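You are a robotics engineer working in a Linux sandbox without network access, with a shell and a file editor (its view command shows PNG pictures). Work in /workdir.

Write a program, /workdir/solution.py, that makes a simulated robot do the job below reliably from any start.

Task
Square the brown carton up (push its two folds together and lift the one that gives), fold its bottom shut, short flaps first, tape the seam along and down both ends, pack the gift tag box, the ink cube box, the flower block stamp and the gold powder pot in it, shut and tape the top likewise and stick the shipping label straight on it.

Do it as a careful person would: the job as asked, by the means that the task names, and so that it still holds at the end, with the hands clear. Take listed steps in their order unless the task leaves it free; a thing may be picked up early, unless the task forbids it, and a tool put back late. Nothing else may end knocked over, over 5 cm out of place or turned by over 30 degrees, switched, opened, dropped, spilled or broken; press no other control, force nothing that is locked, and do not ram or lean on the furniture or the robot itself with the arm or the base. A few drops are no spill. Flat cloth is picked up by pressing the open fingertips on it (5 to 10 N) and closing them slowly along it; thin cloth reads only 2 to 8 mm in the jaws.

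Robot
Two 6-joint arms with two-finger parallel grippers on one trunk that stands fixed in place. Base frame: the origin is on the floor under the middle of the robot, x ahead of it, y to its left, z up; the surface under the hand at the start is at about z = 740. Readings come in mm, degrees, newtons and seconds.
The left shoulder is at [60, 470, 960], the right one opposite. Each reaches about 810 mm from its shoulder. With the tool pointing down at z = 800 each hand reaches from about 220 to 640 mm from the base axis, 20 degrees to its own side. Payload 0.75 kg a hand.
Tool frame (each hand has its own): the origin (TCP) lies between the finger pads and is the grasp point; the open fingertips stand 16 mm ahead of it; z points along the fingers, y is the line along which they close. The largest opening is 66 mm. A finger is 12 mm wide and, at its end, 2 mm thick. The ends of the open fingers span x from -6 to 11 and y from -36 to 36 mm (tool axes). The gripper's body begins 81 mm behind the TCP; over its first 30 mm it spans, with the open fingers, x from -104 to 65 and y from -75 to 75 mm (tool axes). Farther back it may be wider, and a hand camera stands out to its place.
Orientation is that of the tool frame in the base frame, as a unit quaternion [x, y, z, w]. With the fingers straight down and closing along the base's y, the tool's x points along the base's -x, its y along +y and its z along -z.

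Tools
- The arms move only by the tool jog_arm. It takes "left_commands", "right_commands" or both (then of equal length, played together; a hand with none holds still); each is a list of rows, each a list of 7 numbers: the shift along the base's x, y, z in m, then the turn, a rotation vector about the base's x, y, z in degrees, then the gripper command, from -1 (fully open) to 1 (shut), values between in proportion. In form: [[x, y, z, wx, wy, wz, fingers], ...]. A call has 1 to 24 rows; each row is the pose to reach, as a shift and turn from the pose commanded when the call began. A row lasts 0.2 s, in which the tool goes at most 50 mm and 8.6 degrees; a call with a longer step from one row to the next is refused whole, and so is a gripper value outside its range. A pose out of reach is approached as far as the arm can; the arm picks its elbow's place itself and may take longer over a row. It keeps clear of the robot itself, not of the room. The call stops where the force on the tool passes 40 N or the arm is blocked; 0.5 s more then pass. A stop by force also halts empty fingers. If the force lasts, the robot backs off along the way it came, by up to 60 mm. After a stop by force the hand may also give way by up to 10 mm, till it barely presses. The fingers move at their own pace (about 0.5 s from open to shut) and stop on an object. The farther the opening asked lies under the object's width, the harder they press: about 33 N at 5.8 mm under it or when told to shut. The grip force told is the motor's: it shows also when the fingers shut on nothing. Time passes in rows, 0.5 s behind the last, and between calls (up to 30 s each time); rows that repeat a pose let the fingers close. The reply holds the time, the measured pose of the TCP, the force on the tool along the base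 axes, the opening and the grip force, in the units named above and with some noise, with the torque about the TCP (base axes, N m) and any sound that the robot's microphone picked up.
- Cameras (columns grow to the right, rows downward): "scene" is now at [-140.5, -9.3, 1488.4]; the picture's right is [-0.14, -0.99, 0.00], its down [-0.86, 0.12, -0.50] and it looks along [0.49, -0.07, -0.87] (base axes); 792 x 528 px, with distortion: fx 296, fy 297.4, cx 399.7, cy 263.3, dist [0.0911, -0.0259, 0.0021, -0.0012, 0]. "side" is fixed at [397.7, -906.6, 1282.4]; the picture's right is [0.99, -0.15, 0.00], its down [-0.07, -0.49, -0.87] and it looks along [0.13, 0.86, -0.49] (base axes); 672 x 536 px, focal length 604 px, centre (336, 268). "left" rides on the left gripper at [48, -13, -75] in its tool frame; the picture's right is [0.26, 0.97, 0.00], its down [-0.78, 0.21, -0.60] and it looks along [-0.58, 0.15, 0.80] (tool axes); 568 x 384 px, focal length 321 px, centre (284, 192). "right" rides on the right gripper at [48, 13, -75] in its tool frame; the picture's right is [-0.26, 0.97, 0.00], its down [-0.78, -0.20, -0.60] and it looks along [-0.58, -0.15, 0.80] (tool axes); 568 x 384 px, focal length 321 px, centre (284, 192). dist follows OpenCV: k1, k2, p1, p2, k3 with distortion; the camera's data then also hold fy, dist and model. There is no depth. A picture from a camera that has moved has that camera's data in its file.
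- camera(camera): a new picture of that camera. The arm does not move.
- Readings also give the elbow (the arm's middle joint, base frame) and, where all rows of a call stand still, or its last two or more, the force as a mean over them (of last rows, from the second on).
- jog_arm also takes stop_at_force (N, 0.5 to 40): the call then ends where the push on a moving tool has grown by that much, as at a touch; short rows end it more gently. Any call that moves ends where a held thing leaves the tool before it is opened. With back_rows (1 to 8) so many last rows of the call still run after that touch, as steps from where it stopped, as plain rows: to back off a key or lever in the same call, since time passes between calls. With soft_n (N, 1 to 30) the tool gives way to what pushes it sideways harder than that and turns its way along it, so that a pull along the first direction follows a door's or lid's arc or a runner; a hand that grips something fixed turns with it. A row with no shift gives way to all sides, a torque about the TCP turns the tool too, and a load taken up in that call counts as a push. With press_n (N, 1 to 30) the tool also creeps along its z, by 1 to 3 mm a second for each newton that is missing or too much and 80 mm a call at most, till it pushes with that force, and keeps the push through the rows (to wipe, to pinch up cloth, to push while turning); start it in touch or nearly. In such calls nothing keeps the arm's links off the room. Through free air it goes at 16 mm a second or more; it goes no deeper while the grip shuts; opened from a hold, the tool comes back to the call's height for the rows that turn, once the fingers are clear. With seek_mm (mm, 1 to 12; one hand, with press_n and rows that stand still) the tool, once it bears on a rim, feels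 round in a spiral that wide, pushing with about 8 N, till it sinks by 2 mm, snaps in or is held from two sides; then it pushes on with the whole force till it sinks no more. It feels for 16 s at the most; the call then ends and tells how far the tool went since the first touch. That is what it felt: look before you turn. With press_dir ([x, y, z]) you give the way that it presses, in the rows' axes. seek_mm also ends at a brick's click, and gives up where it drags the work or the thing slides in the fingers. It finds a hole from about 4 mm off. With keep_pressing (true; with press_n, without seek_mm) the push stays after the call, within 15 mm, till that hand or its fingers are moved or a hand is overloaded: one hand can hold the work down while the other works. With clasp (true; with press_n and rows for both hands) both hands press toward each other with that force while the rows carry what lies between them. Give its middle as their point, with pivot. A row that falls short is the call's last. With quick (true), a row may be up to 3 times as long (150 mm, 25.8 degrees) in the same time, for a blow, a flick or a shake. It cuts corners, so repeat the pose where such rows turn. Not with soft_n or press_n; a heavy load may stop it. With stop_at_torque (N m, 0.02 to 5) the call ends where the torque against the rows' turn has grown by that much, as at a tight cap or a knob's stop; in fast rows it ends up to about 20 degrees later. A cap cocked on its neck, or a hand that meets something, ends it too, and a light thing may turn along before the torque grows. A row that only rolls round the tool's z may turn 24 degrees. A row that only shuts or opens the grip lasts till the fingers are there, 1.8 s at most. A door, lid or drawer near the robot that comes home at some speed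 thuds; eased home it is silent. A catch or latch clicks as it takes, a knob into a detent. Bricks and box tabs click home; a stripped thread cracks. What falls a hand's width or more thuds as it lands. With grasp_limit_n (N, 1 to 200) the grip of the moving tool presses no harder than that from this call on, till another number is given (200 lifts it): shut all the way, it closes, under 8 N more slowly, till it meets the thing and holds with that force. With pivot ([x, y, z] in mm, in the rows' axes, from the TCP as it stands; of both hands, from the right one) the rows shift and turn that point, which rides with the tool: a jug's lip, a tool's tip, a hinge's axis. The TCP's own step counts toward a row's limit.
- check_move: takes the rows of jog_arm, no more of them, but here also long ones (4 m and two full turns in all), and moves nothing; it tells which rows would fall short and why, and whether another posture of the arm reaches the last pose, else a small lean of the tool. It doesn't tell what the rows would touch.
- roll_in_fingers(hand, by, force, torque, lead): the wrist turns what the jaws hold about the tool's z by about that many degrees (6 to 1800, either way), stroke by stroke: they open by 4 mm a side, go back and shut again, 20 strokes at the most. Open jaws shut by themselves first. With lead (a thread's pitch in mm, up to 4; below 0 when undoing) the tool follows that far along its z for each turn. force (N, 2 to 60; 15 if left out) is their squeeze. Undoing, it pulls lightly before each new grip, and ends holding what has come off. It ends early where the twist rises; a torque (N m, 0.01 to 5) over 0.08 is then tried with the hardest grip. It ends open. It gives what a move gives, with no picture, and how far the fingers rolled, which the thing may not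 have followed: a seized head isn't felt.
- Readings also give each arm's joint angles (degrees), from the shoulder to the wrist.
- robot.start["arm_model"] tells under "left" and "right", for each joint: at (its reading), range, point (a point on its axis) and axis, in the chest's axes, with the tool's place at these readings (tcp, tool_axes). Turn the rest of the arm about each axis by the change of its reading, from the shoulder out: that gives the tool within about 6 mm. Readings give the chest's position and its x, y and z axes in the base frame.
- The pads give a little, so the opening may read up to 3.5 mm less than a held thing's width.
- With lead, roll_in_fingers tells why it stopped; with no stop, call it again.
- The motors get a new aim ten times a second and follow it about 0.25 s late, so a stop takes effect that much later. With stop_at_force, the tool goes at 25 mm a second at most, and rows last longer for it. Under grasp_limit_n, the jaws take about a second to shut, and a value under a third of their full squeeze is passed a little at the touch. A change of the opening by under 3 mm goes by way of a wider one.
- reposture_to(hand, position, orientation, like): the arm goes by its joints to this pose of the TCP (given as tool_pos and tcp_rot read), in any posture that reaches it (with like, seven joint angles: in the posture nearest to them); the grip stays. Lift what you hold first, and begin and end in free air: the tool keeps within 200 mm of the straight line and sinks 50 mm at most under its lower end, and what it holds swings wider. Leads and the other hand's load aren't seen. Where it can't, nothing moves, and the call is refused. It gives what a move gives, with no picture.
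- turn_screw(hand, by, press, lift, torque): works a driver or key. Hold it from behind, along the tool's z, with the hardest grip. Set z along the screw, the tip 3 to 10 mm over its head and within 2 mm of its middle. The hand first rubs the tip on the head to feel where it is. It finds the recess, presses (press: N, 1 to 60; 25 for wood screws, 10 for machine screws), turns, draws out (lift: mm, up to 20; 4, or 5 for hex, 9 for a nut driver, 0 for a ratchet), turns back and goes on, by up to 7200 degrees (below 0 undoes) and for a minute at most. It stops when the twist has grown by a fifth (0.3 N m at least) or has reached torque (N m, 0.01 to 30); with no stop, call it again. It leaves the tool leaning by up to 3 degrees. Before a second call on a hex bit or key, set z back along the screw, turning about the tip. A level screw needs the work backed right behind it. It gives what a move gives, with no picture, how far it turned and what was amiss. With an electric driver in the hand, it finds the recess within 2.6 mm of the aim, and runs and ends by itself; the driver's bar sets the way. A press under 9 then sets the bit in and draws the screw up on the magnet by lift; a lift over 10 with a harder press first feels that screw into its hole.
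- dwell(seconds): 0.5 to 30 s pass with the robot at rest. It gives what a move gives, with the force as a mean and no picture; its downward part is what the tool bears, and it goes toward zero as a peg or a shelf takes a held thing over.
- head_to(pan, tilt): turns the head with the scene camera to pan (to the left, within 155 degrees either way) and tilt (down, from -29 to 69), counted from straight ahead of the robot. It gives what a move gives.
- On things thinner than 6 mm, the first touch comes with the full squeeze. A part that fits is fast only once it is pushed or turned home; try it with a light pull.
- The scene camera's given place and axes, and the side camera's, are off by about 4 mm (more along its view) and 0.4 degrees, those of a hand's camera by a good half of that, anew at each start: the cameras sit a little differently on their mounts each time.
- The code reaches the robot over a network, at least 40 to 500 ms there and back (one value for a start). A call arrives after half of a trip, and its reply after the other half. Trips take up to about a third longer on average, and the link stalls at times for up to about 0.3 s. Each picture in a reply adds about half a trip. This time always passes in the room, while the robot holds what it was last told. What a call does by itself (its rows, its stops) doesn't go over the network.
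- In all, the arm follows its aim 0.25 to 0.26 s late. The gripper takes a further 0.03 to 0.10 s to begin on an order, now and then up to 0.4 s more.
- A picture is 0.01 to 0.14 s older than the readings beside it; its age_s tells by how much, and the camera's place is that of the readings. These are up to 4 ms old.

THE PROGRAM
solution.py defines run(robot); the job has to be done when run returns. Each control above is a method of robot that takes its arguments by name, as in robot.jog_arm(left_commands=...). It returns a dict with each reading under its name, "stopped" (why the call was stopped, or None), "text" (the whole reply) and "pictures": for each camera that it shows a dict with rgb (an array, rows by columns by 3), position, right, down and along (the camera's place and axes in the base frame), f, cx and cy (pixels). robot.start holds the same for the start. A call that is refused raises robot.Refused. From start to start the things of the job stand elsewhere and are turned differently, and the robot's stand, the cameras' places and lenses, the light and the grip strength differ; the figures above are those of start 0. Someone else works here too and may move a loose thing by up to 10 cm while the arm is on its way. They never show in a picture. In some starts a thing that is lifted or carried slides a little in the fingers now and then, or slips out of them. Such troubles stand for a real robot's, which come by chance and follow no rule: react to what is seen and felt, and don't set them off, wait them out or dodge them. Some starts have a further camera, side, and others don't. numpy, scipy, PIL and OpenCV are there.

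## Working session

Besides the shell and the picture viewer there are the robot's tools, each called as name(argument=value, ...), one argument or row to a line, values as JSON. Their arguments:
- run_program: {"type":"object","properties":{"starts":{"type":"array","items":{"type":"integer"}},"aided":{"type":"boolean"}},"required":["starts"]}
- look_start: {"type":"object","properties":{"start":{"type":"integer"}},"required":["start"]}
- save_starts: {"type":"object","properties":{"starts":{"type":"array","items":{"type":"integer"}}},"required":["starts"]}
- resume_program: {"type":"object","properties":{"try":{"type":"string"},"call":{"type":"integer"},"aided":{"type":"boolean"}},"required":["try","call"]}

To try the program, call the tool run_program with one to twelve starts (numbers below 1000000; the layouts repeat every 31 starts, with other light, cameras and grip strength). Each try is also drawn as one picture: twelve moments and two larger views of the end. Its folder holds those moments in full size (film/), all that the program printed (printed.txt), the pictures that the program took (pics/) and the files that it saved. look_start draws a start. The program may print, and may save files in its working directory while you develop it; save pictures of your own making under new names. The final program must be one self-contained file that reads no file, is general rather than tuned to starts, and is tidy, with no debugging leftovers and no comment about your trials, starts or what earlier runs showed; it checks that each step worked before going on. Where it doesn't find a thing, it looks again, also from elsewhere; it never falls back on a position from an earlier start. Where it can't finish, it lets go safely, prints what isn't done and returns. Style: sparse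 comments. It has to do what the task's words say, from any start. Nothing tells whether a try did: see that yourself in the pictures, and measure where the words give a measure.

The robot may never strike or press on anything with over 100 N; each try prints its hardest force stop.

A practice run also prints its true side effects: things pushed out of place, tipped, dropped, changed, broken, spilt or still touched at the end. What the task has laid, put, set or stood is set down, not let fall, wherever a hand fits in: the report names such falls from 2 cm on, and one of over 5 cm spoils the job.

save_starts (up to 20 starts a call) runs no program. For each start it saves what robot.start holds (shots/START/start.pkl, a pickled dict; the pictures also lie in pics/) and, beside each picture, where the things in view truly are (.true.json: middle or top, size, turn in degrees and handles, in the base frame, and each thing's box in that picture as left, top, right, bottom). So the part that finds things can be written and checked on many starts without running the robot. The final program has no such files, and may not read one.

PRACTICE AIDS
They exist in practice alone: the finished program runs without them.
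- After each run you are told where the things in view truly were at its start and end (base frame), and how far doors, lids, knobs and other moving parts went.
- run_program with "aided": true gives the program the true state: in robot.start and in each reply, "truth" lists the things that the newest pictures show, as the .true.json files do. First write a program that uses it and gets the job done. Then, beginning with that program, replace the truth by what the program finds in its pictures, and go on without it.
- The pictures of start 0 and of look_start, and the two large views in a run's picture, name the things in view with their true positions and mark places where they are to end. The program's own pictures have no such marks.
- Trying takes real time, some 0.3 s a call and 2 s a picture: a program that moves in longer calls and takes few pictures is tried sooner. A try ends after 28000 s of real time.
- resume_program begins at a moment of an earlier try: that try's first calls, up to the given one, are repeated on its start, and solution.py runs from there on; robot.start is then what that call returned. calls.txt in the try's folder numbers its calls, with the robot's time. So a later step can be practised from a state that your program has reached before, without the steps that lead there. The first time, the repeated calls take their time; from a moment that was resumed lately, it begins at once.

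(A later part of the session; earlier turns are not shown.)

```bash
cd /workdir; cat src/f_things.py src/g_square.py
```

```text
# ---------------------------------------------------------------- the other things

def inside(X, Y, x, y):
    return (np.abs(X) <= x) & (np.abs(Y) <= y)


def band(X, Y, x, y, low, high):
    """The strip from low to high mm outside a rectangle."""
    return inside(X, Y, x + high, y + high) & ~inside(X, Y, x + low, y + low)


def ring(X, Y, low, high):
    return (np.hypot(X, Y) >= low) & (np.hypot(X, Y) <= high)


class Thing:
    """A loose thing. Its frame is level at height z; its pattern lies top above that."""

    name, z, top, yaws, swing, near_colour, pose = "", TABLE, 0.0, range(0, 180, 10), 12, None, None

    def blocks(self):
        return [(self.pose @ pose, half) for pose, half in self.solids()]

    def refine(self, views, pose, reach, swing, plane=WORLD.R):
        """The fitted pose, and the share of the outline that the pictures bear out."""
        wires = self.wires()
        edges = [Edges(v, pose.p, np.abs(wires).max() + 25 + reach, self.near_colour) for v in views]
        pose, _, quality, count = match(edges, pose, [Part([wires], blocks=self.solids())], reach, swing, plane)
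        return pose, quality * min(1, count / (0.4 * len(wires)))

    def guesses(self, view, near, reach):
        score, pose = search(view, self.z + self.top, self.pattern, self.yaws, near, reach)
        return [(pose - EZ * self.top, 8, self.swing)] if score > 0.05 else []

    def find(self, views, near, reach):
        """Looks for the thing within reach of a place and takes its pose, if it is there."""
        guesses = [guess for view in views for guess in self.guesses(view, near, reach)]
        if self.pose is not None:
            guesses.insert(0, (self.pose, 12, min(self.swing, 10)))
        fits = [self.refine(views, *guess) for guess in guesses]
        pose, quality = max(fits, key=lambda fit: fit[1], default=(None, 0))
        if quality > 0.45:
            self.pose = pose
        return quality > 0.45


class Good(Thing):
    """Something to pack; it stands on the order board."""

    z, packed = TABLE + 8, False

    def __init__(self, name, size, colour):
        self.name, self.size, self.colour, self.top = name, vec(*size), colour, size[2]
        self.round = size[0] == size[1]
        if self.round or colour == "dark":
            self.yaws, self.swing = [0], 0 if self.round else 90

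    def solids(self):
        x, y, z = self.size / 2
        return [block(WORLD, (-x, -y, 0), (x, y, 2 * z))]

    def pattern(self, X, Y):
        x, y, _ = self.size / 2
        if self.round:
            return [("white", ring(X, Y, 0, x - 4)), ("not white or teal or purple", ring(X, Y, x + 4, x + 14))] * 2
        if self.colour == "dark":
            return [("not light", ring(X, Y, 4, 12))] * 2 + [("brown or white", inside(X, Y, x, y))] + [
                ("light", ring(X - 19 * cos(a), Y - 19 * sin(a), 0, 3.5)) for a in range(0, 360, 45)]
        return [("white", inside(X, Y, x - 9, y - 8)), (self.colour, band(X, Y, x, y, -5, 1)),
                ("not white", band(X, Y, x, y, 2, 11)), ("white or " + self.colour, inside(X, Y, x, y))]

    def wires(self):
        x, y, z = self.size / 2
        if self.round:
            return circle(0, 0, 2 * z, x)
        return np.concatenate([rectangle(x, y, 2 * z, 5), rectangle(x, y, 0, 14)]
                              + [wire((a, b, 0), (a, b, 2 * z)) for a in (-x, x) for b in (-y, y)])


class Gun(Thing):
    """The tape gun, lying on its side: x runs from the handle's middle towards the roller."""

    name, z, top, yaws = "tape gun", TABLE + 29, 24.0, range(0, 360, 10)
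    ROLL, ROLLER = vec(130.5, 25, 0), vec(231, -32, 0)
    BALLS = np.array([(x, 0, 0, 19) for x in range(-50, 70, 22)]
                     + [(128 + 27 * cos(a), 25 + 27 * sin(a), 0, 30) for a in range(0, 360, 45)]
                     + [(185, 0, 0, 26), (205, -24, -12, 15), (205, -24, 12, 15)]
                     + [(230, -37, z, 12) for z in (-14, 0, 14)], float)

    def solids(self):
        roll = [block(Pose(self.ROLL, rz(a)), (-53, -22, -29), (53, 22, 24)) for a in range(0, 180, 45)]
        return roll + [block(WORLD, (-60, -11, -29), (72, 11, 15)), block(WORLD, (170, -50, -29), (245, 10, 24))]

    def pattern(self, X, Y):
        x, y, _ = self.ROLL
        return [("teal", ring(X - x, Y - y, 0, 28)), ("brown", ring(X - x, Y - y, 41, 52)),
                ("teal", inside(X - 5, Y, 58, 10))]

    def wires(self):
        x, y, _ = self.ROLL
        return np.concatenate([circle(x, y, 25, 55), circle(x, y, 25, 38), rectangle(65, 11, 15, 7) + EX * 5.5])


class Label(Thing):
    """The shipping label on its feeder: x runs from its free end into the feeder."""

    name, z, near_colour, yaws = "shipping label", TABLE + 75, "white", range(0, 360, 10)
    HALF = (57, 38)

    def solids(self):
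        return [block(WORLD, (-33, -60, -75), (85, 60, 0))]

    def pattern(self, X, Y):
        rim = band(X, Y, *self.HALF, 5, 17)
        return [("white", inside(X, Y, *self.HALF)), ("white", band(X, Y, *self.HALF, -7, 0)), ("not white", rim),
                ("not brown", rim & (X > -30)), ("dark", rim & (X > -30))]

    def wires(self):
        return rectangle(*self.HALF, 0, 5)


class Flat(Thing):
    """The carton before it is squared, in the frame of its front wall, which lies underneath."""

    name = "carton"
    MIDDLE, HALF = Pose((75, 0, 0), np.eye(3)), (180, 121)

    def __init__(self, mat):
        self.mat, self.angle = mat, 2.0

    def solids(self):
        return [block(WORLD, (-105, -121, 0), (105 + 150 * cos(self.angle), 121, 4 + 150 * sin(self.angle)))]

    @staticmethod
    def outline(angle):
        """The upper two walls with their flaps, when the short walls have risen by angle."""
        fold = vec(-105, 0, 5) + vec(cos(angle), 0, sin(angle)) * 150
        slope = vec(cos(angle), 0, sin(angle))
        run = [(-slope * 150, 0), (-slope * 150, 117), (-slope * 3, 117), (-slope * 3, 44), (EX * 3, 44), (EX * 3, 121),
               (EX * 210, 121), (EX * 210, 0)]
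        return np.concatenate([wire(*[fold + p + EY * s * y for p, y in run], step=9.1) for s in (1, -1)])

    def find(self, views, near=None, reach=None):
        """It is what covers the mat; the slots between the upper flaps tell its ends apart."""
        starts = [] if self.pose is None else [self.pose]
        xs = np.arange(-400, 401, 4.0)
        X, Y = np.meshgrid(xs, xs, indexing="ij")
        points = grid(self.mat + EZ * 5, xs, xs)
        cover = np.nan_to_num(views[0].sample(views[0].brown - 2 * views[0].green, points)) * inside(X, Y, *(MAT - 4))
        best = (0.35, [])
        for yaw in range(0, 180, 3):
            kernel = inside(X * cos(yaw) + Y * sin(yaw), Y * cos(yaw) - X * sin(yaw), *self.HALF)[45:-45, 45:-45]
            score = cv2.filter2D(cover, -1, kernel / kernel.sum(), borderType=cv2.BORDER_CONSTANT)
            i, j = np.unravel_index(score.argmax(), score.shape)
            if score[i, j] > best[0]:
                best = (score[i, j], [Pose(points[i, j] - EZ * 5, self.mat.R @ rz(yaw + k)) @ self.MIDDLE.inv()
                                      for k in (0, 180)])
        angles = np.arange(1.0, 60, 1.5) if self.angle > 5 else np.array([self.angle])
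        lower = np.concatenate([wire((-105, s * 121, 2), (102, s * 121, 2)) for s in (1, -1)])
        parts = [Part([self.outline(a) for a in angles])]
        if self.angle > 5:
            parts.append(Part([lower], blocks=self.solids()))
        fits = []
        for start in starts + best[1]:
            edges = [Edges(view, start(self.MIDDLE.p), 270, "brown") for view in views]
            pose, shapes, quality, count = match(edges, start, parts, *((30, 8) if self.angle > 5 else (10, 4)))
            fits.append(((quality - 0.3) * count, quality, pose, angles[shapes[0]]))
        _, quality, pose, angle = max(fits, key=lambda fit: fit[0], default=(0, 0, None, 0))
        self.fits = [round(f[0]) for f in fits]
        if quality > 0.42:
            self.pose, self.angle = pose, angle
        return quality > 0.42


def the_goods():
    return [Good("ink cube box", (104, 38, 26), "purple"), Good("gift tag box", (84, 52, 30), "teal"),
            Good("flower block stamp", (62, 42, 27), "dark"), Good("gold powder pot", (48, 48, 41), "white")]


# ---------------------------------------------------------------- finding things

def furniture(rig, view):
    """Blocks for the robot's own stand, the instruction sheet and the trays."""
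    room = [block(WORLD, (-300, -700, 600), (175, 700, 835))]
    room += [block(Pose(SHOULDER[h], rz(a)), (-85, -35, -130), (85, 35, 40)) for h in HANDS for a in range(0, 180, 45)]
    beyond = grid(rig.mat, np.arange(190, 450, 4.0), np.arange(-500, 500, 4.0))
    for pixels in blobs(view.sample(view.colour("white"), beyond) > 0.5, 1200)[:1]:
        P = rig.mat.local(beyond[tuple(pixels.T)])
        foot = P[P[:, 0] < P[:, 0].min() + 70]
        x, (low, high) = foot[:, 0].min() - 5, np.percentile(foot[:, 1], (0, 100))
        room += [block(rig.mat, (x + back, low, 0), (x + 220, high, z)) for back, z in ((0, 60), (30, 140), (70, 300))]
    around = grid(rig.mat + EZ * 45, np.arange(-200, 500, 4.0), np.arange(-720, 720, 4.0))
    cloth = cv2.morphologyEx((view.sample(view.colour("teal or purple"), around) > 0.5).astype(np.uint8),
                             cv2.MORPH_OPEN, disc(9))
    for pixels in blobs(cloth, 700):
        P = rig.mat.local(around[tuple(pixels.T)])
        room.append(block(rig.mat, (*P.min(0)[:2] - 25, 0), (*P.max(0)[:2] + 20, 70)))
    return room


def outlooks(rig, hand, spot):
    """Pictures of a place: by the scene camera, by a hand's camera from above, and with the head turned."""
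    yield [rig.look("scene")]
    for pitch, yaw in ((85, 0), (65, 30), (65, -30)):
        pose = survey_pose(hand, spot, SIDE[hand] * heading(spot - SHOULDER[hand]) + yaw, pitch, 0, 360)
        if rig[hand].cargo is None and ease(rig, hand, [pose], without=(), touching=()) > 0.5:
            travel(rig, hand, pose, grip=OPEN)
            yield [rig.look(hand)]
    park(rig, hand)
    rig.call("head_to", pan=float(heading(spot - vec(-140, 0, 0))), tilt=50)
    view = rig.look("scene")
    rig.call("head_to", pan=2, tilt=50)
    yield [view]


def seek(rig, hand, thing, near, reach):
    found = any(thing.find(views, near, reach) for views in outlooks(rig, hand, near))
    require(found, f"the {thing.name} was not found")


def survey(rig):
    """Calibrates on the mat and finds everything on the table."""
    calibrate(rig)
    view = rig.look("scene")
    rig.things = {"table": [block(rig.mat, (-MAT[0] - 35, -1200, -140), (900, 1200, 0))], "room": furniture(rig, view)}
    goods = the_goods()
    for thing in [Flat(rig.mat), Gun(), Label()] + goods:
        hand = "left" if thing in goods or thing.name == "carton" else "right"
        near = rig.mat.p if thing.name == "carton" else rig.mat(20, -SIDE[hand] * 370, 0)
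        if not thing.find([view], near, 360):
            seek(rig, hand, thing, near, 360)
        rig.things[thing.name] = thing
    rig.things["board"] = [block(Pose(good.pose.p, goods[0].pose.R), (-72, -42, -8), (72, 42, 0)) for good in goods]


def close_in(rig, hand, thing, plan, grip, margin=20.0):
    """Brings a hand before a thing and looks whether that is still there.

    plan gives the hand's poses in the thing's frame, the waiting pose first. Returns them in the room's."""
    for _ in range(4):
        before, poses = thing.pose, plan()
        travel(rig, hand, *[before @ pose for pose in poses], grip=grip, margin=margin)
        rig.settle(hand, within=1.5)
        if not thing.find([rig.look(hand), rig.look("scene")], before.p, 130):
            park(rig, hand)
            seek(rig, hand, thing, before.p, 200)
        elif isinstance(thing, Good) and abs(wrap(thing.pose.yaw - before.yaw)) > 90:
            thing.pose = thing.pose @ Pose(NOTHING, rz(180))
        far, angle = before.apart(thing.pose)
        if far < 12 and angle < 10 and rig[hand].target.apart(before @ poses[0])[0] < 5:
            return [thing.pose @ pose for pose in poses]
    raise Failed(f"the {thing.name} did not stay where it was")


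def track(rig, loose=0, reach=25, shapes=()):
    """Fits the carton, or the likeliest of other shapes that it may have taken, to new pictures."""
    box = rig.things["carton"]
    views = [rig.look("scene")]
    fits = [shape.fit(views, reach, reach / 2, loose) for shape in box.leanings()]
    if max(fit[1] for fit in fits) < 0.47:
        views += [rig.look(hand) for hand in HANDS]
        fits = [shape.fit(views, wide, wide / 2.5, loose) for shape in (box, *shapes) for wide in (reach, 60, 120)]
    fitted, quality, count = max(fits, key=lambda fit: (fit[1] - 0.3) * fit[2])
    require(quality > 0.36 and count > 60, "the carton is not as it should be")
    box.pose, box.flaps, box.shear = fitted.pose, fitted.flaps, fitted.shear
    return box


# ---------------------------------------------------------------- squaring the carton

LYING = Pose((0, 0, WIDTH + CARD), rx(90))
ON_FLAPS, ON_END = TABLE + 46 + FLAP, TABLE + 47
BOX_HALF = (LENGTH + CARD, WIDTH + CARD)
LEFT, RIGHT, FRONT, BACK = (-1, 0), (1, 0), (0, -1), (0, 1)
GAPING, EASED, OVERBENT = 8, 13, 138


def pin(deep, y, z):
    """The left hand's tips on the lowest flap, in the flat carton's frame."""
    return tip_at((55, y, z), aim(66, 42, 90)) if deep else tip_at((28, y, z), aim(75, 50, 90))


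def on_fold(deep, angle, off=0.0):
    """The right hand against the fold that rises; one open finger gets under it while it lies flat."""
    if not deep:
        return tip_at((105 + 147 * cos(angle) + off, -85, 3 + 150 * sin(angle)),
                      aim(180, np.interp(angle, (10, 45), (75, 62)), 90), -1)
    yaw, pitch = np.interp(angle, (45, OVERBENT), (180, 152)), np.interp(angle, (20, 90, OVERBENT), (66, 45, 33))
    fold = vec(108 + off, -25, 0) + ry(-angle) @ EX * 150
    return tip_at(fold - ry(-max(angle, pitch)) @ EX * np.interp(angle, (45, OVERBENT), (13, 62)), aim(yaw, pitch, 90))


def pinning(F, deep):
    return [F @ pin(deep, y, z) for y, z in ((-138, 50), (-138, 8), (-102 if deep else -112, 5))]


def lifting(F, angle):
    deep = angle > GAPING
    angles = np.linspace(angle, OVERBENT, 8) if deep else np.linspace(0, 45, 8)
    start = F @ on_fold(deep, angles[0], 14)
    return [start + EZ * 50, start] + [F @ on_fold(deep, a) for a in angles]


def raising(lying, upright, side, swerve=0):
    """The left hand's poses for gripping the upper long flap and standing the carton on its top flaps.

    The carton swerves on its way so that the wrist stays bent."""
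    grip = Pose((-5, WIDTH + CARD / 2, 108), frame((1, 0, -1), (0, side, 0)))
    poses = [(lying @ grip).ahead(-60)]
    for t, z in ((0, 0), (0, 25), (0.25, 55), (0.5, 62), (0.75, 48), (1, 22), (1, 1)):
        pose = lying.towards(upright, t) + EZ * z
        poses.append((pose @ grip).turned(rz(swerve * sin(180 * t)), pose(grip.p)))
    return poses


def squaring_ease(rig, F):
    feet = footprints(rig)
    leaning = feet + np.outer(np.minimum(2 * (feet[:, 2] - TABLE), 106), F.R[:, 0])
    yield (floor_gap(leaning, F, (105, 121)) + 45) / 50
    yield (rig.mat.local(F(28, -140, 0))[0] + MAT[0] + 30) / 15
    for deep in (True, False):
        yield ease(rig, "left", pinning(F, deep), clear=8)
        yield ease(rig, "right", lifting(F, EASED * deep), clear=12, width=0 if deep else 66)
    yield max(ease(rig, "left", raising(F @ LYING, F @ LYING, side)[:3]) for side in (1, -1))


def slide(rig, flat):
    """Both hands press on the flat carton and slide it to where it can be squared."""
    feet = footprints(rig)

    def rate(F):
        yield (floor_gap(feet, F @ Flat.MIDDLE, Flat.HALF) + 5) / 20
        yield from squaring_ease(rig, F)

    goal = choose(spots(485, rig.mat.p[1] + 100, TABLE, (-90, -98, -82, -106, -74), 96, 12), rate, "to square the carton")
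    start, end = flat.pose @ Flat.MIDDLE, goal @ Flat.MIDDLE
    count = int(max(np.divide(start.apart(end), (30, 10)))) + 1
    shifts = [vec(x, y, 0) for x in range(-60, 61, 10) for y in range(-60, 61, 10)]
    path = [start]
    for t in np.arange(1, count) / count:
        direct = start.towards(end, t)
        path.append(direct + max(shifts, key=lambda d: min(floor_gap(feet, direct + d, Flat.HALF), 12) - 0.15 * np.hypot(*d[:2])))
    path = (path + [end])[:7]
    across = start.towards(path[-1], 0.5).R.T @ EY
    levels = [start + EZ * 55] + path + [path[-1] + EZ * 55]
    ways = {}
    for h in HANDS:
        options = [[tip_at(pose(-SIDE[h] * across * radius + EZ * 9), aim(SIDE[h] * yaw, pitch)) for pose in levels]
                   for radius in (135, 105, 75) for yaw in (50, 75, 25) for pitch in (70, 62, 80, 54)]
        ways[h] = choose(options, lambda poses: [ease(rig, h, poses)], "to slide the carton")
        travel(rig, h, *ways[h], grip=SHUT)
    if still_there(rig, flat):
        rig.move({h: ways[h][1] + EZ * 12 for h in HANDS})
        rig.move(*[{h: (ways[h][i], None, -EZ * 6) for h in HANDS} for i in range(1, len(levels) - 1)], speed=9)
        rig.move({h: ways[h][-2] + EZ * 4 for h in HANDS}, {h: ways[h][-1] for h in HANDS}, speed=15)
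        flat.pose = path[-1] @ Flat.MIDDLE.inv()
    park(rig, *HANDS)


def still_there(rig, flat):
    before = flat.pose
    return flat.find([rig.look(name) for name in ("scene", *HANDS)]) and before.apart(flat.pose)[0] < 15


def ease_creases(rig, flat, wedge):
    """Pins the lowest flap's rim, pushes the folds together and lifts the one that gives, half way.

    The carton then gapes enough for the tips to get inside."""
    F = flat.pose
    rig.move({"left": F @ pin(False, -140, 8), "right": F @ on_fold(False, 0, 14)}, speed=15)
    rig.go("left", F @ pin(False, -140, -1), push=-EZ * 5, speed=3)
    floor = rig["left"].tip[2] - TABLE
    rig.go("left", F @ pin(False, -135, floor + wedge), speed=3)
    rig.settle(*HANDS, within=0.8)
    rig.go("left", F @ pin(False, -112, floor + wedge), speed=6)
    rig.go("left", F @ pin(False, -112, floor + 2.5), push=-EZ * 12, speed=4)
    rig.go("right", F @ on_fold(False, 0), push=-F.R[:, 0] * 6, speed=4)
    rig.go("right", *[F @ on_fold(False, a) for a in (10, 20, 30, 45)], push=-F.R[:, 0] * 6, speed=8)
    away = [F @ on_fold(False, *p) for p in ((25, -2), (EASED, 4), (EASED, 20))]
    rig.go("right", *away, away[-1] + EZ * 50, speed=12)
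    rig.go("left", F @ pin(False, -125, 10), F @ pin(False, -145, 50))
    flat.angle = EASED


def lift_fold(rig, flat):
    """Pins the lowest flap and holds the fold so far past upright that the carton springs back square."""
    F, start = flat.pose, max(EASED, flat.angle - 3)
    rig.move({"left": F @ pin(True, -135, 12), "right": F @ on_fold(True, start, 14)}, speed=15)
    rig.settle(*HANDS, within=1.5)
    rig.go("left", F @ pin(True, -102, 11), speed=10)
    rig.go("left", F @ pin(True, -102, 5), push=-EZ * 12, speed=4)
    rig.go("right", F @ on_fold(True, start), push=-F.R[:, 0] * 6, speed=4)
    rig.move(*[{"right": (F @ on_fold(True, a), None, F.R @ vec(-5 - a / 60, 0, 7 * min(cos(a), 0)))}
               for a in np.linspace(start, OVERBENT, 10)[1:]], speed=10)
    rig.call("dwell", seconds=10)
    back = [F @ on_fold(True, *p) for p in ((120, 0), (100, 0), (85, 10), (70, 20))]
    rig.go("right", *back, back[-1] + EZ * 50, speed=15)
    rig.go("left", F @ pin(True, -102, 11), F @ pin(True, -140, 12), F @ pin(True, -150, 60), speed=12)
    flat.angle = 80
    park(rig, *HANDS)
    views = [rig.look("scene")]
    fits = [Carton(F @ LYING + F.R[:, 0] * WIDTH * sin(a), a).fit(views, 35, 12, 0) for a in range(-4, 33, 4)]
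    box, quality, _ = max(fits, key=lambda fit: fit[1])
    if quality < 0.42:
        flat.angle = 45
    elif box.shear > 14:
        flat.pose, flat.angle = box.pose @ LYING.inv() - box.pose.R[:, 0] * WIDTH * sin(box.shear), 90 - box.shear
    else:
        rig.things["carton"] = box


def square_carton(rig):
    flat, enough = rig.things["carton"], 0.45
    for wedge in (6, 6, 7.5, 4.5) * 3:
        deep = flat.angle > GAPING
        if flat.angle < 22 and min(squaring_ease(rig, flat.pose)) < enough:
            slide(rig, flat)
            enough *= 0.6
        else:
            travel(rig, "left", *pinning(flat.pose, deep), grip=SHUT)
            travel(rig, "right", *lifting(flat.pose, flat.angle), grip=SHUT if deep else OPEN)
            if flat.angle > 55 or still_there(rig, flat):
                lift_fold(rig, flat) if deep else ease_creases(rig, flat, wedge)
        if rig.things["carton"] is not flat:
            return
        if flat.angle < 55:
            seek(rig, "left", flat, rig.mat.p, 0)
    raise Failed("the carton did not open")


def stand_up(rig):
    """Stands the carton up with its bottom on top."""
    box, feet, arm = rig.things["carton"], footprints(rig), rig["left"]

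    def rate(option):
        U, *style = option
        yield (floor_gap(feet, U, BOX_HALF) - 10) / 30
        yield ease(rig, "left", raising(box.pose, U, *style))
        yield from closing_ease(rig, U, 0)

    options = [(U, side, swerve) for U in spots(440, 60, ON_FLAPS, (-90, -80, -100), 100) for side in (1, -1) for swerve in (-20, -35, 20)]
    U, *style = choose(options, rate, "to stand the carton up")
    travel(rig, "left", *raising(box.pose, U, *style), grip=OPEN)
    poses = raising(track(rig).pose, U, *style)
    rig.go("left", *poses[:2], speed=15)
    rig.jaws("left", SHUT)
    arm.load = (0.1, EZ * 80)
    rig.go("left", *poses[2:-1], speed=20)
    rig.go("left", poses[-1], speed=6)
    arm.load, box.pose = None, U
    rig.jaws("left", OPEN)
    rig.go("left", arm.target.ahead(-60))
    track(rig, 12, 35)
```

```bash
cd /workdir; cat src/h_close.py src/i_tape.py
```

```text
# ---------------------------------------------------------------- folding the flaps

SHORT_WAY = ((-75, 75), (-52, 62), (-30, 54), (0, 56), (25, 58), (50, 55), (80, 48), (102, 44))


def on_short(hand, angle, r):
    """A hand's tips on the outside of the short flap at its own end, in the carton's frame."""
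    return tip_at(Carton.hinge((SIDE[hand], 0), angle)(r, 0, 8), aim(8 if hand == "left" else 175, 30))


def over_shorts(x, z):
    """The open left hand upright between the long flaps, with a finger for each short one."""
    return tip_at((x, 0, z), aim(90))


def edge_grip(n, angle):
    """A pinch on a long flap's side edge: the back one's by the right hand, the front one's by the left."""
    hinge, inward = Carton.hinge(n, angle), -n[1] * EX
    z = inward * cos(20) - hinge.R[:, 0] * sin(20)
    return Pose(hinge(52, 0, CARD / 2) - inward * 90, frame(z, np.cross(hinge.R[:, 0], inward)))


def over_seam(z, y=0.0):
    """The open left hand with a finger for each long flap."""
    return tip_at((-45, y, z), aim(0, 45))


def folding(n, start, end):
    return [edge_grip(n, a) for a in np.linspace(start, end, int(abs(end - start) / 16) + 2)]


def closing_ease(rig, U, start):
    yield ease(rig, "left", [U @ over_shorts(-28, 132), U @ over_shorts(0, 37)])
    for hand, n in (("right", BACK), ("left", FRONT)):
        yield ease(rig, hand, [U @ pose for pose in [edge_grip(n, start).ahead(-45)] + folding(n, start, 70)])
        yield ease(rig, hand, [U @ on_short(hand, *p) for p in SHORT_WAY if p[0] > start - 31])
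    yield ease(rig, "left", [U @ over_seam(125, -20), U @ over_seam(53)])


def pinch_flap(rig, hand, n, *further):
    """Takes a long flap by its side edge; further are the hand's later poses. Returns the flap's angle."""
    box = rig.things["carton"]
    for _ in range(3):
        grip = box.pose @ edge_grip(n, box.flaps[n, 1])
        travel(rig, hand, grip.ahead(-45), grip, *further, grip=opening(40), margin=15)
        track(rig, 15)
        far, angle = grip.apart(box.pose @ edge_grip(n, box.flaps[n, 1]))
        if far < 20:
            grip = box.pose @ edge_grip(n, box.flaps[n, 1])
            rig.go(hand, grip.ahead(-35), grip, speed=12)
            rig.jaws(hand, SHUT)
            return box.flaps[n, 1]
    raise Failed("a long flap could not be pinched")


def let_go_of_flap(rig, hand):
    rig.jaws(hand, opening(16))
    rig.go(hand, rig[hand].target.ahead(-55), speed=12)


def fold_long_flaps(rig):
    """The right hand holds its short flap down. Ends with the left hand pressing all four flaps shut."""
    box = rig.things["carton"]
    box.flaps[RIGHT, 1] = 100
    travel(rig, "left", box.pose @ over_shorts(-28, 132), box.pose @ over_shorts(0, 37), grip=OPEN, margin=12)
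    U = track(rig, 15).pose
    rig.go("left", U @ over_shorts(-28, 120))
    rig.settle("left", within=1)
    rig.go("left", *[U @ over_shorts(*p) for p in ((-28, 100), (-22, 75), (-10, 50), (0, 44), (0, 37))], speed=8)
    rig.go("right", U @ on_short("right", 60, 48), U @ on_short("right", 60, 48).ahead(-80), speed=15)
    box.flaps[LEFT, 1] = box.flaps[RIGHT, 1] = 95

    angle = pinch_flap(rig, "right", BACK, *[U @ edge_grip(BACK, a) for a in (0, 35, 70)])
    U = box.pose
    rig.go("right", *[U @ pose for pose in folding(BACK, angle, 42)], speed=8, push=-EZ * 3)
    box.flaps[BACK, 1] = 42
    rig.go("left", rig["left"].target + U.R @ vec(0, -8, 35), speed=12)
    start = U @ edge_grip(FRONT, box.flaps[FRONT, 1])
    later = [U @ edge_grip(FRONT, a) for a in (0, 35, 70)]
    travel(rig, "left", start.ahead(-45), start, *later, grip=opening(40), margin=15)
    rig.go("right", *[U @ pose for pose in folding(BACK, 42, 70)], speed=8, push=-EZ * 4)
    box.flaps[BACK, 1], box.flaps[LEFT, 1], box.flaps[RIGHT, 1] = 70, 90, 90

    angle = pinch_flap(rig, "left", FRONT, *later)
    V = box.pose
    rig.go("left", *[V @ pose for pose in folding(FRONT, angle, 72)], speed=8, push=-EZ * 3)
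    rig.call("dwell", seconds=6)
    rig.go("left", *[V @ pose for pose in folding(FRONT, 72, 42)], speed=8)
    let_go_of_flap(rig, "left")
    box.flaps[FRONT, 1] = 30
    travel(rig, "left", V @ over_seam(128, -24), V @ over_seam(53), grip=OPEN, margin=15)
    V = track(rig, 15).pose
    rig.go("left", V @ over_seam(118, -24))
    rig.go("left", *[V @ over_seam(*p) for p in ((98, -16), (85, -4), (70, 3))], speed=8, push=-EZ * 5)
    let_go_of_flap(rig, "right")
    rig.go("left", V @ over_seam(53), speed=8, push=-EZ * 20)
    box.flaps[BACK, 1] = box.flaps[FRONT, 1] = 87
    track(rig, 30)


def fold_flaps(rig):
    """Both hands fold the short flaps in together; the long ones follow."""
    box = rig.things["carton"]
    way = [p for p in SHORT_WAY if p[0] > min(box.flaps[LEFT, 1], box.flaps[RIGHT, 1]) - 40]
    for h in HANDS:
        poses = [box.pose @ on_short(h, *p) for p in way]
        travel(rig, h, poses[0].ahead(-20), *poses, grip=SHUT, margin=15)
    U = track(rig, 15).pose
    rig.move(*[{h: U @ on_short(h, *p) for h in HANDS} for p in way], speed=10)
    box.shear, box.locked = 0, True
    rig.go("left", U @ on_short("left", 60, 50), U @ on_short("left", 60, 50).ahead(-60), speed=15)
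    box.flaps[LEFT, 1] = 55
    fold_long_flaps(rig)


# ---------------------------------------------------------------- taping

TOP = 46 + CARD
# The roller's way: place along the seam, height over the top, the gun's slope, push along the seam and push up.
UP_THE_WALL = ((122, -60, 82, -16, 0), (122, -10, 82, -16, 0), (119, 4, 82, -13, 0), (112, 12, 82, -9, -4), (95, 13, 80, -4, -8))
ALONG = ((-5, 13, 75, -4, -8), (-90, 13, 55, -4, -8))
DOWN_THE_WALL = ((-106, 13, 45, -2, -7), (-116, 8, 38, 0, -6), (-121, -4, 33, 6, -3), (-122, -20, 30, 10, -2), (-122, -50, 30, 10, -2))
CUT = ((-122, -50, 52, 10, -2), (-150, -50, 52, 0, 0), (-155, 60, 60, 0, 0))


def rolling(s, z, slope, *_):
    """The gun with its roller in the seam's plane, in the carton's frame."""
    R = ry(slope) @ rx(90)
    return Pose(vec(s, 0, TOP + z) - R @ Gun.ROLLER, R)


def on_back_flap(z):
    return tip_at((0, 58, z), aim(-58, 33))


def hooking(U, s, far):
    """The left hand's tips reach over the carton and pull its front wall, at s, towards its middle."""
    touch = vec(s, -WIDTH - 7, 34)
    end = touch + unit([-s, WIDTH + 7, 0]) * far
    way = (touch + (0, -22, 32), touch + (0, -22, 0), touch, end, end + (0, -20, 0), end + (0, -20, 45))
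    return [U @ tip_at(p, aim(-28, 45)) for p in way]


def carry_gun(rig, hold):
    """hold is the hand's pose in the gun's frame."""
    arm, gun = rig["right"], hold.inv()
    arm.load, arm.contact = (0.4, gun(110, 10, 0)), gun(Gun.ROLLER)
    arm.cargo = np.c_[gun(Gun.BALLS[:, :3]), Gun.BALLS[:, 3]]
    arm.hold = hold


def take_gun(rig):
    gun, arm = rig.things["tape gun"], rig["right"]

    def plan():
        options = [Pose((57, 0, -1), ry(-lean) @ aim(180)) for lean in (45, 40, 35, 30)]
        arm.hold = choose(options, lambda hold: [ease(rig, "right", [gun.pose @ hold + EZ * 60, gun.pose @ hold], clear=5,
                                                      without=(gun.name,), width=44)], "to take the tape gun")
        return [arm.hold + EZ * 60, arm.hold]

    _, grip = close_in(rig, "right", gun, plan, opening(44))
    rig.go("right", grip + EZ * 38)
    rig.settle("right")
    rig.go("right", grip, speed=10)
    rig.jaws("right", SHUT, 4)
    require(14 < arm.width < 28, "the tape gun was not gripped")
    carry_gun(rig, Pose(gun.pose.local(arm.pose.p) * vec(1, 0, 1), arm.hold.R))
    arm.held = rig.things.pop("tape gun")
    rig.go("right", grip + EZ * 110, speed=15)


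def put_gun_back(rig):
    arm = rig["right"]
    rest = arm.held.pose @ arm.hold
    travel(rig, "right", rest + EZ * 80, rest)
    rig.go("right", rest + EZ * 15)
    rig.settle("right")
    rig.go("right", rest - EZ * 2, speed=4)
    arm.load = None
    rig.go("right", rest)
    rig.jaws("right", opening(44))
    rig.things["tape gun"], arm.held, arm.cargo, arm.contact = arm.held, None, None, TIP
    rig.go("right", rest + EZ * 70)


def dragging(start, end, angle):
    return [start.towards(end, t) @ edge_grip(FRONT, angle) + EZ * 5 for t in np.linspace(0, 1, 6)]


def taping_ease(rig, U):
    arm = rig["right"]
    yield (115 - overhang(rig, U, BOX_HALF)) / 70
    yield ease(rig, "right", [U @ rolling(*p) @ arm.hold for p in ((145, -60, 82), UP_THE_WALL[0])], arm.load, 12.4, 4)
    way = ((175, 60, 82),) + UP_THE_WALL + ALONG + DOWN_THE_WALL + CUT
    yield ease(rig, "right", [U @ rolling(*p) @ arm.hold for p in way], arm.load, 13.6, 4)
    yield ease(rig, "left", [U @ over_seam(125), U @ over_seam(53)])
    yield ease(rig, "left", [U @ on_back_flap(85).ahead(-20), U @ on_back_flap(51)])
    yield ease(rig, "left", hooking(U, 0, 85), strain=13.6)


def bring_to_taping(rig):
    """The left hand drags the carton by a long flap to where the right arm is strong enough for the gun."""
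    box, feet, arm = rig.things["carton"], footprints(rig), rig["right"]

    def rate(U):
        yield floor_gap(feet, U, BOX_HALF) / 20
        yield from taping_ease(rig, U)
        yield ease(rig, "left", dragging(box.pose, U, 45))

    U = choose(spots(425, -115, box.pose.p[2], (-35, -45, -25, -55), 100), rate, "to tape the carton")
    way = ((175, 60, 82),) + UP_THE_WALL + ALONG + DOWN_THE_WALL
    travel(rig, "right", *[U @ rolling(*p) @ arm.hold for p in way])
    rig.go("left", box.pose @ over_seam(125, -12), speed=12)
    box.flaps[BACK, 1] = box.flaps[FRONT, 1] = 45
    track(rig, 21)
    angle = pinch_flap(rig, "left", FRONT, *dragging(box.pose, U, box.flaps[FRONT, 1]))
    rig.go("left", *dragging(box.pose, U, angle), U @ edge_grip(FRONT, angle), speed=12)
    box.pose = U
    let_go_of_flap(rig, "left")


def lay_tape(rig):
    """The left hand holds the flaps down while the gun goes up one end, along the seam and down the other."""
    box, arm = rig.things["carton"], rig["right"]
    travel(rig, "left", box.pose @ over_seam(125), box.pose @ over_seam(53), grip=OPEN, margin=15)
    U = track(rig, 15).pose
    rig.go("left", U @ over_seam(120))
    rig.settle("left", within=1)
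    rig.go("left", U @ over_seam(80), push=-EZ * 5, speed=10)
    rig.go("left", U @ over_seam(53), push=-EZ * 20, speed=8)
    box.flaps[BACK, 1] = box.flaps[FRONT, 1] = 87
    U = track(rig, 30).pose

    def roll(*way, **options):
        rig.move(*[{"right": (U @ rolling(*p) @ arm.hold, None, U.R[:, 0] * p[3] + EZ * p[4])} for p in way], **options)

    roll((150, 20, 82, 0, 0), (145, -60, 82, 0, 0))
    rig.settle("right")
    roll((125, -60, 82, 0, 0), *UP_THE_WALL, speed=4)
    roll(ALONG[0], speed=7)
    rig.go("left", rig["left"].target + EZ * 40, speed=10)
    travel(rig, "left", U @ on_back_flap(85).ahead(-20), U @ on_back_flap(51), grip=SHUT, margin=15)
    rig.go("left", U @ on_back_flap(70))
    rig.go("left", U @ on_back_flap(51), push=-EZ * 18, speed=6)
    roll(ALONG[1], speed=7)
    roll(*DOWN_THE_WALL, speed=4)
    roll(*CUT[:2], speed=5, spin=3)
    roll(CUT[2])
    rig.go("left", rig["left"].target + EZ * 50)
    travel(rig, "right", Pose((480, -340, 900), rz(-20)) @ rolling(0, -TOP, 60) @ arm.hold)
    track(rig, 30)


def clear_gun_place(rig):
    """The left hand pulls the carton away from where the gun belongs."""
    box, arm = rig.things["carton"], rig["right"]
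    home = np.concatenate([pose(rectangle(*half[:2], 0, 12)[:, 0]) for pose, half in arm.held.blocks()])
    for _ in range(6):
        U = box.pose
        if floor_gap(home, U, BOX_HALF) > 18:
            return
        goal = unit(U.R.T @ vec(440 - U.p[0], 150, 0))
        strokes = []
        for s in sorted((0, 20, 35, 50, 60), key=lambda s: -unit([-s, WIDTH + 7, 0]) @ goal):
            way = U.R @ unit([-s, WIDTH + 7, 0])
            far = next((d for d in range(0, 85, 5) if floor_gap(home, U + way * d, BOX_HALF) > 34), 85)
            strokes.append((hooking(U, s, far), U + way * far))
        poses, end = choose(strokes, lambda stroke: [1.5 * ease(rig, "left", stroke[0], strain=13.6)], "to pull the carton")
        travel(rig, "left", *poses, grip=SHUT, margin=12)
        rig.go("left", *poses[1:], speed=10)
        box.pose = end
        track(rig, reach=35)
    raise Failed("the tape gun's place could not be cleared")


def tape_seam(rig):
    lay_tape(rig)
    clear_gun_place(rig)
    put_gun_back(rig)
```

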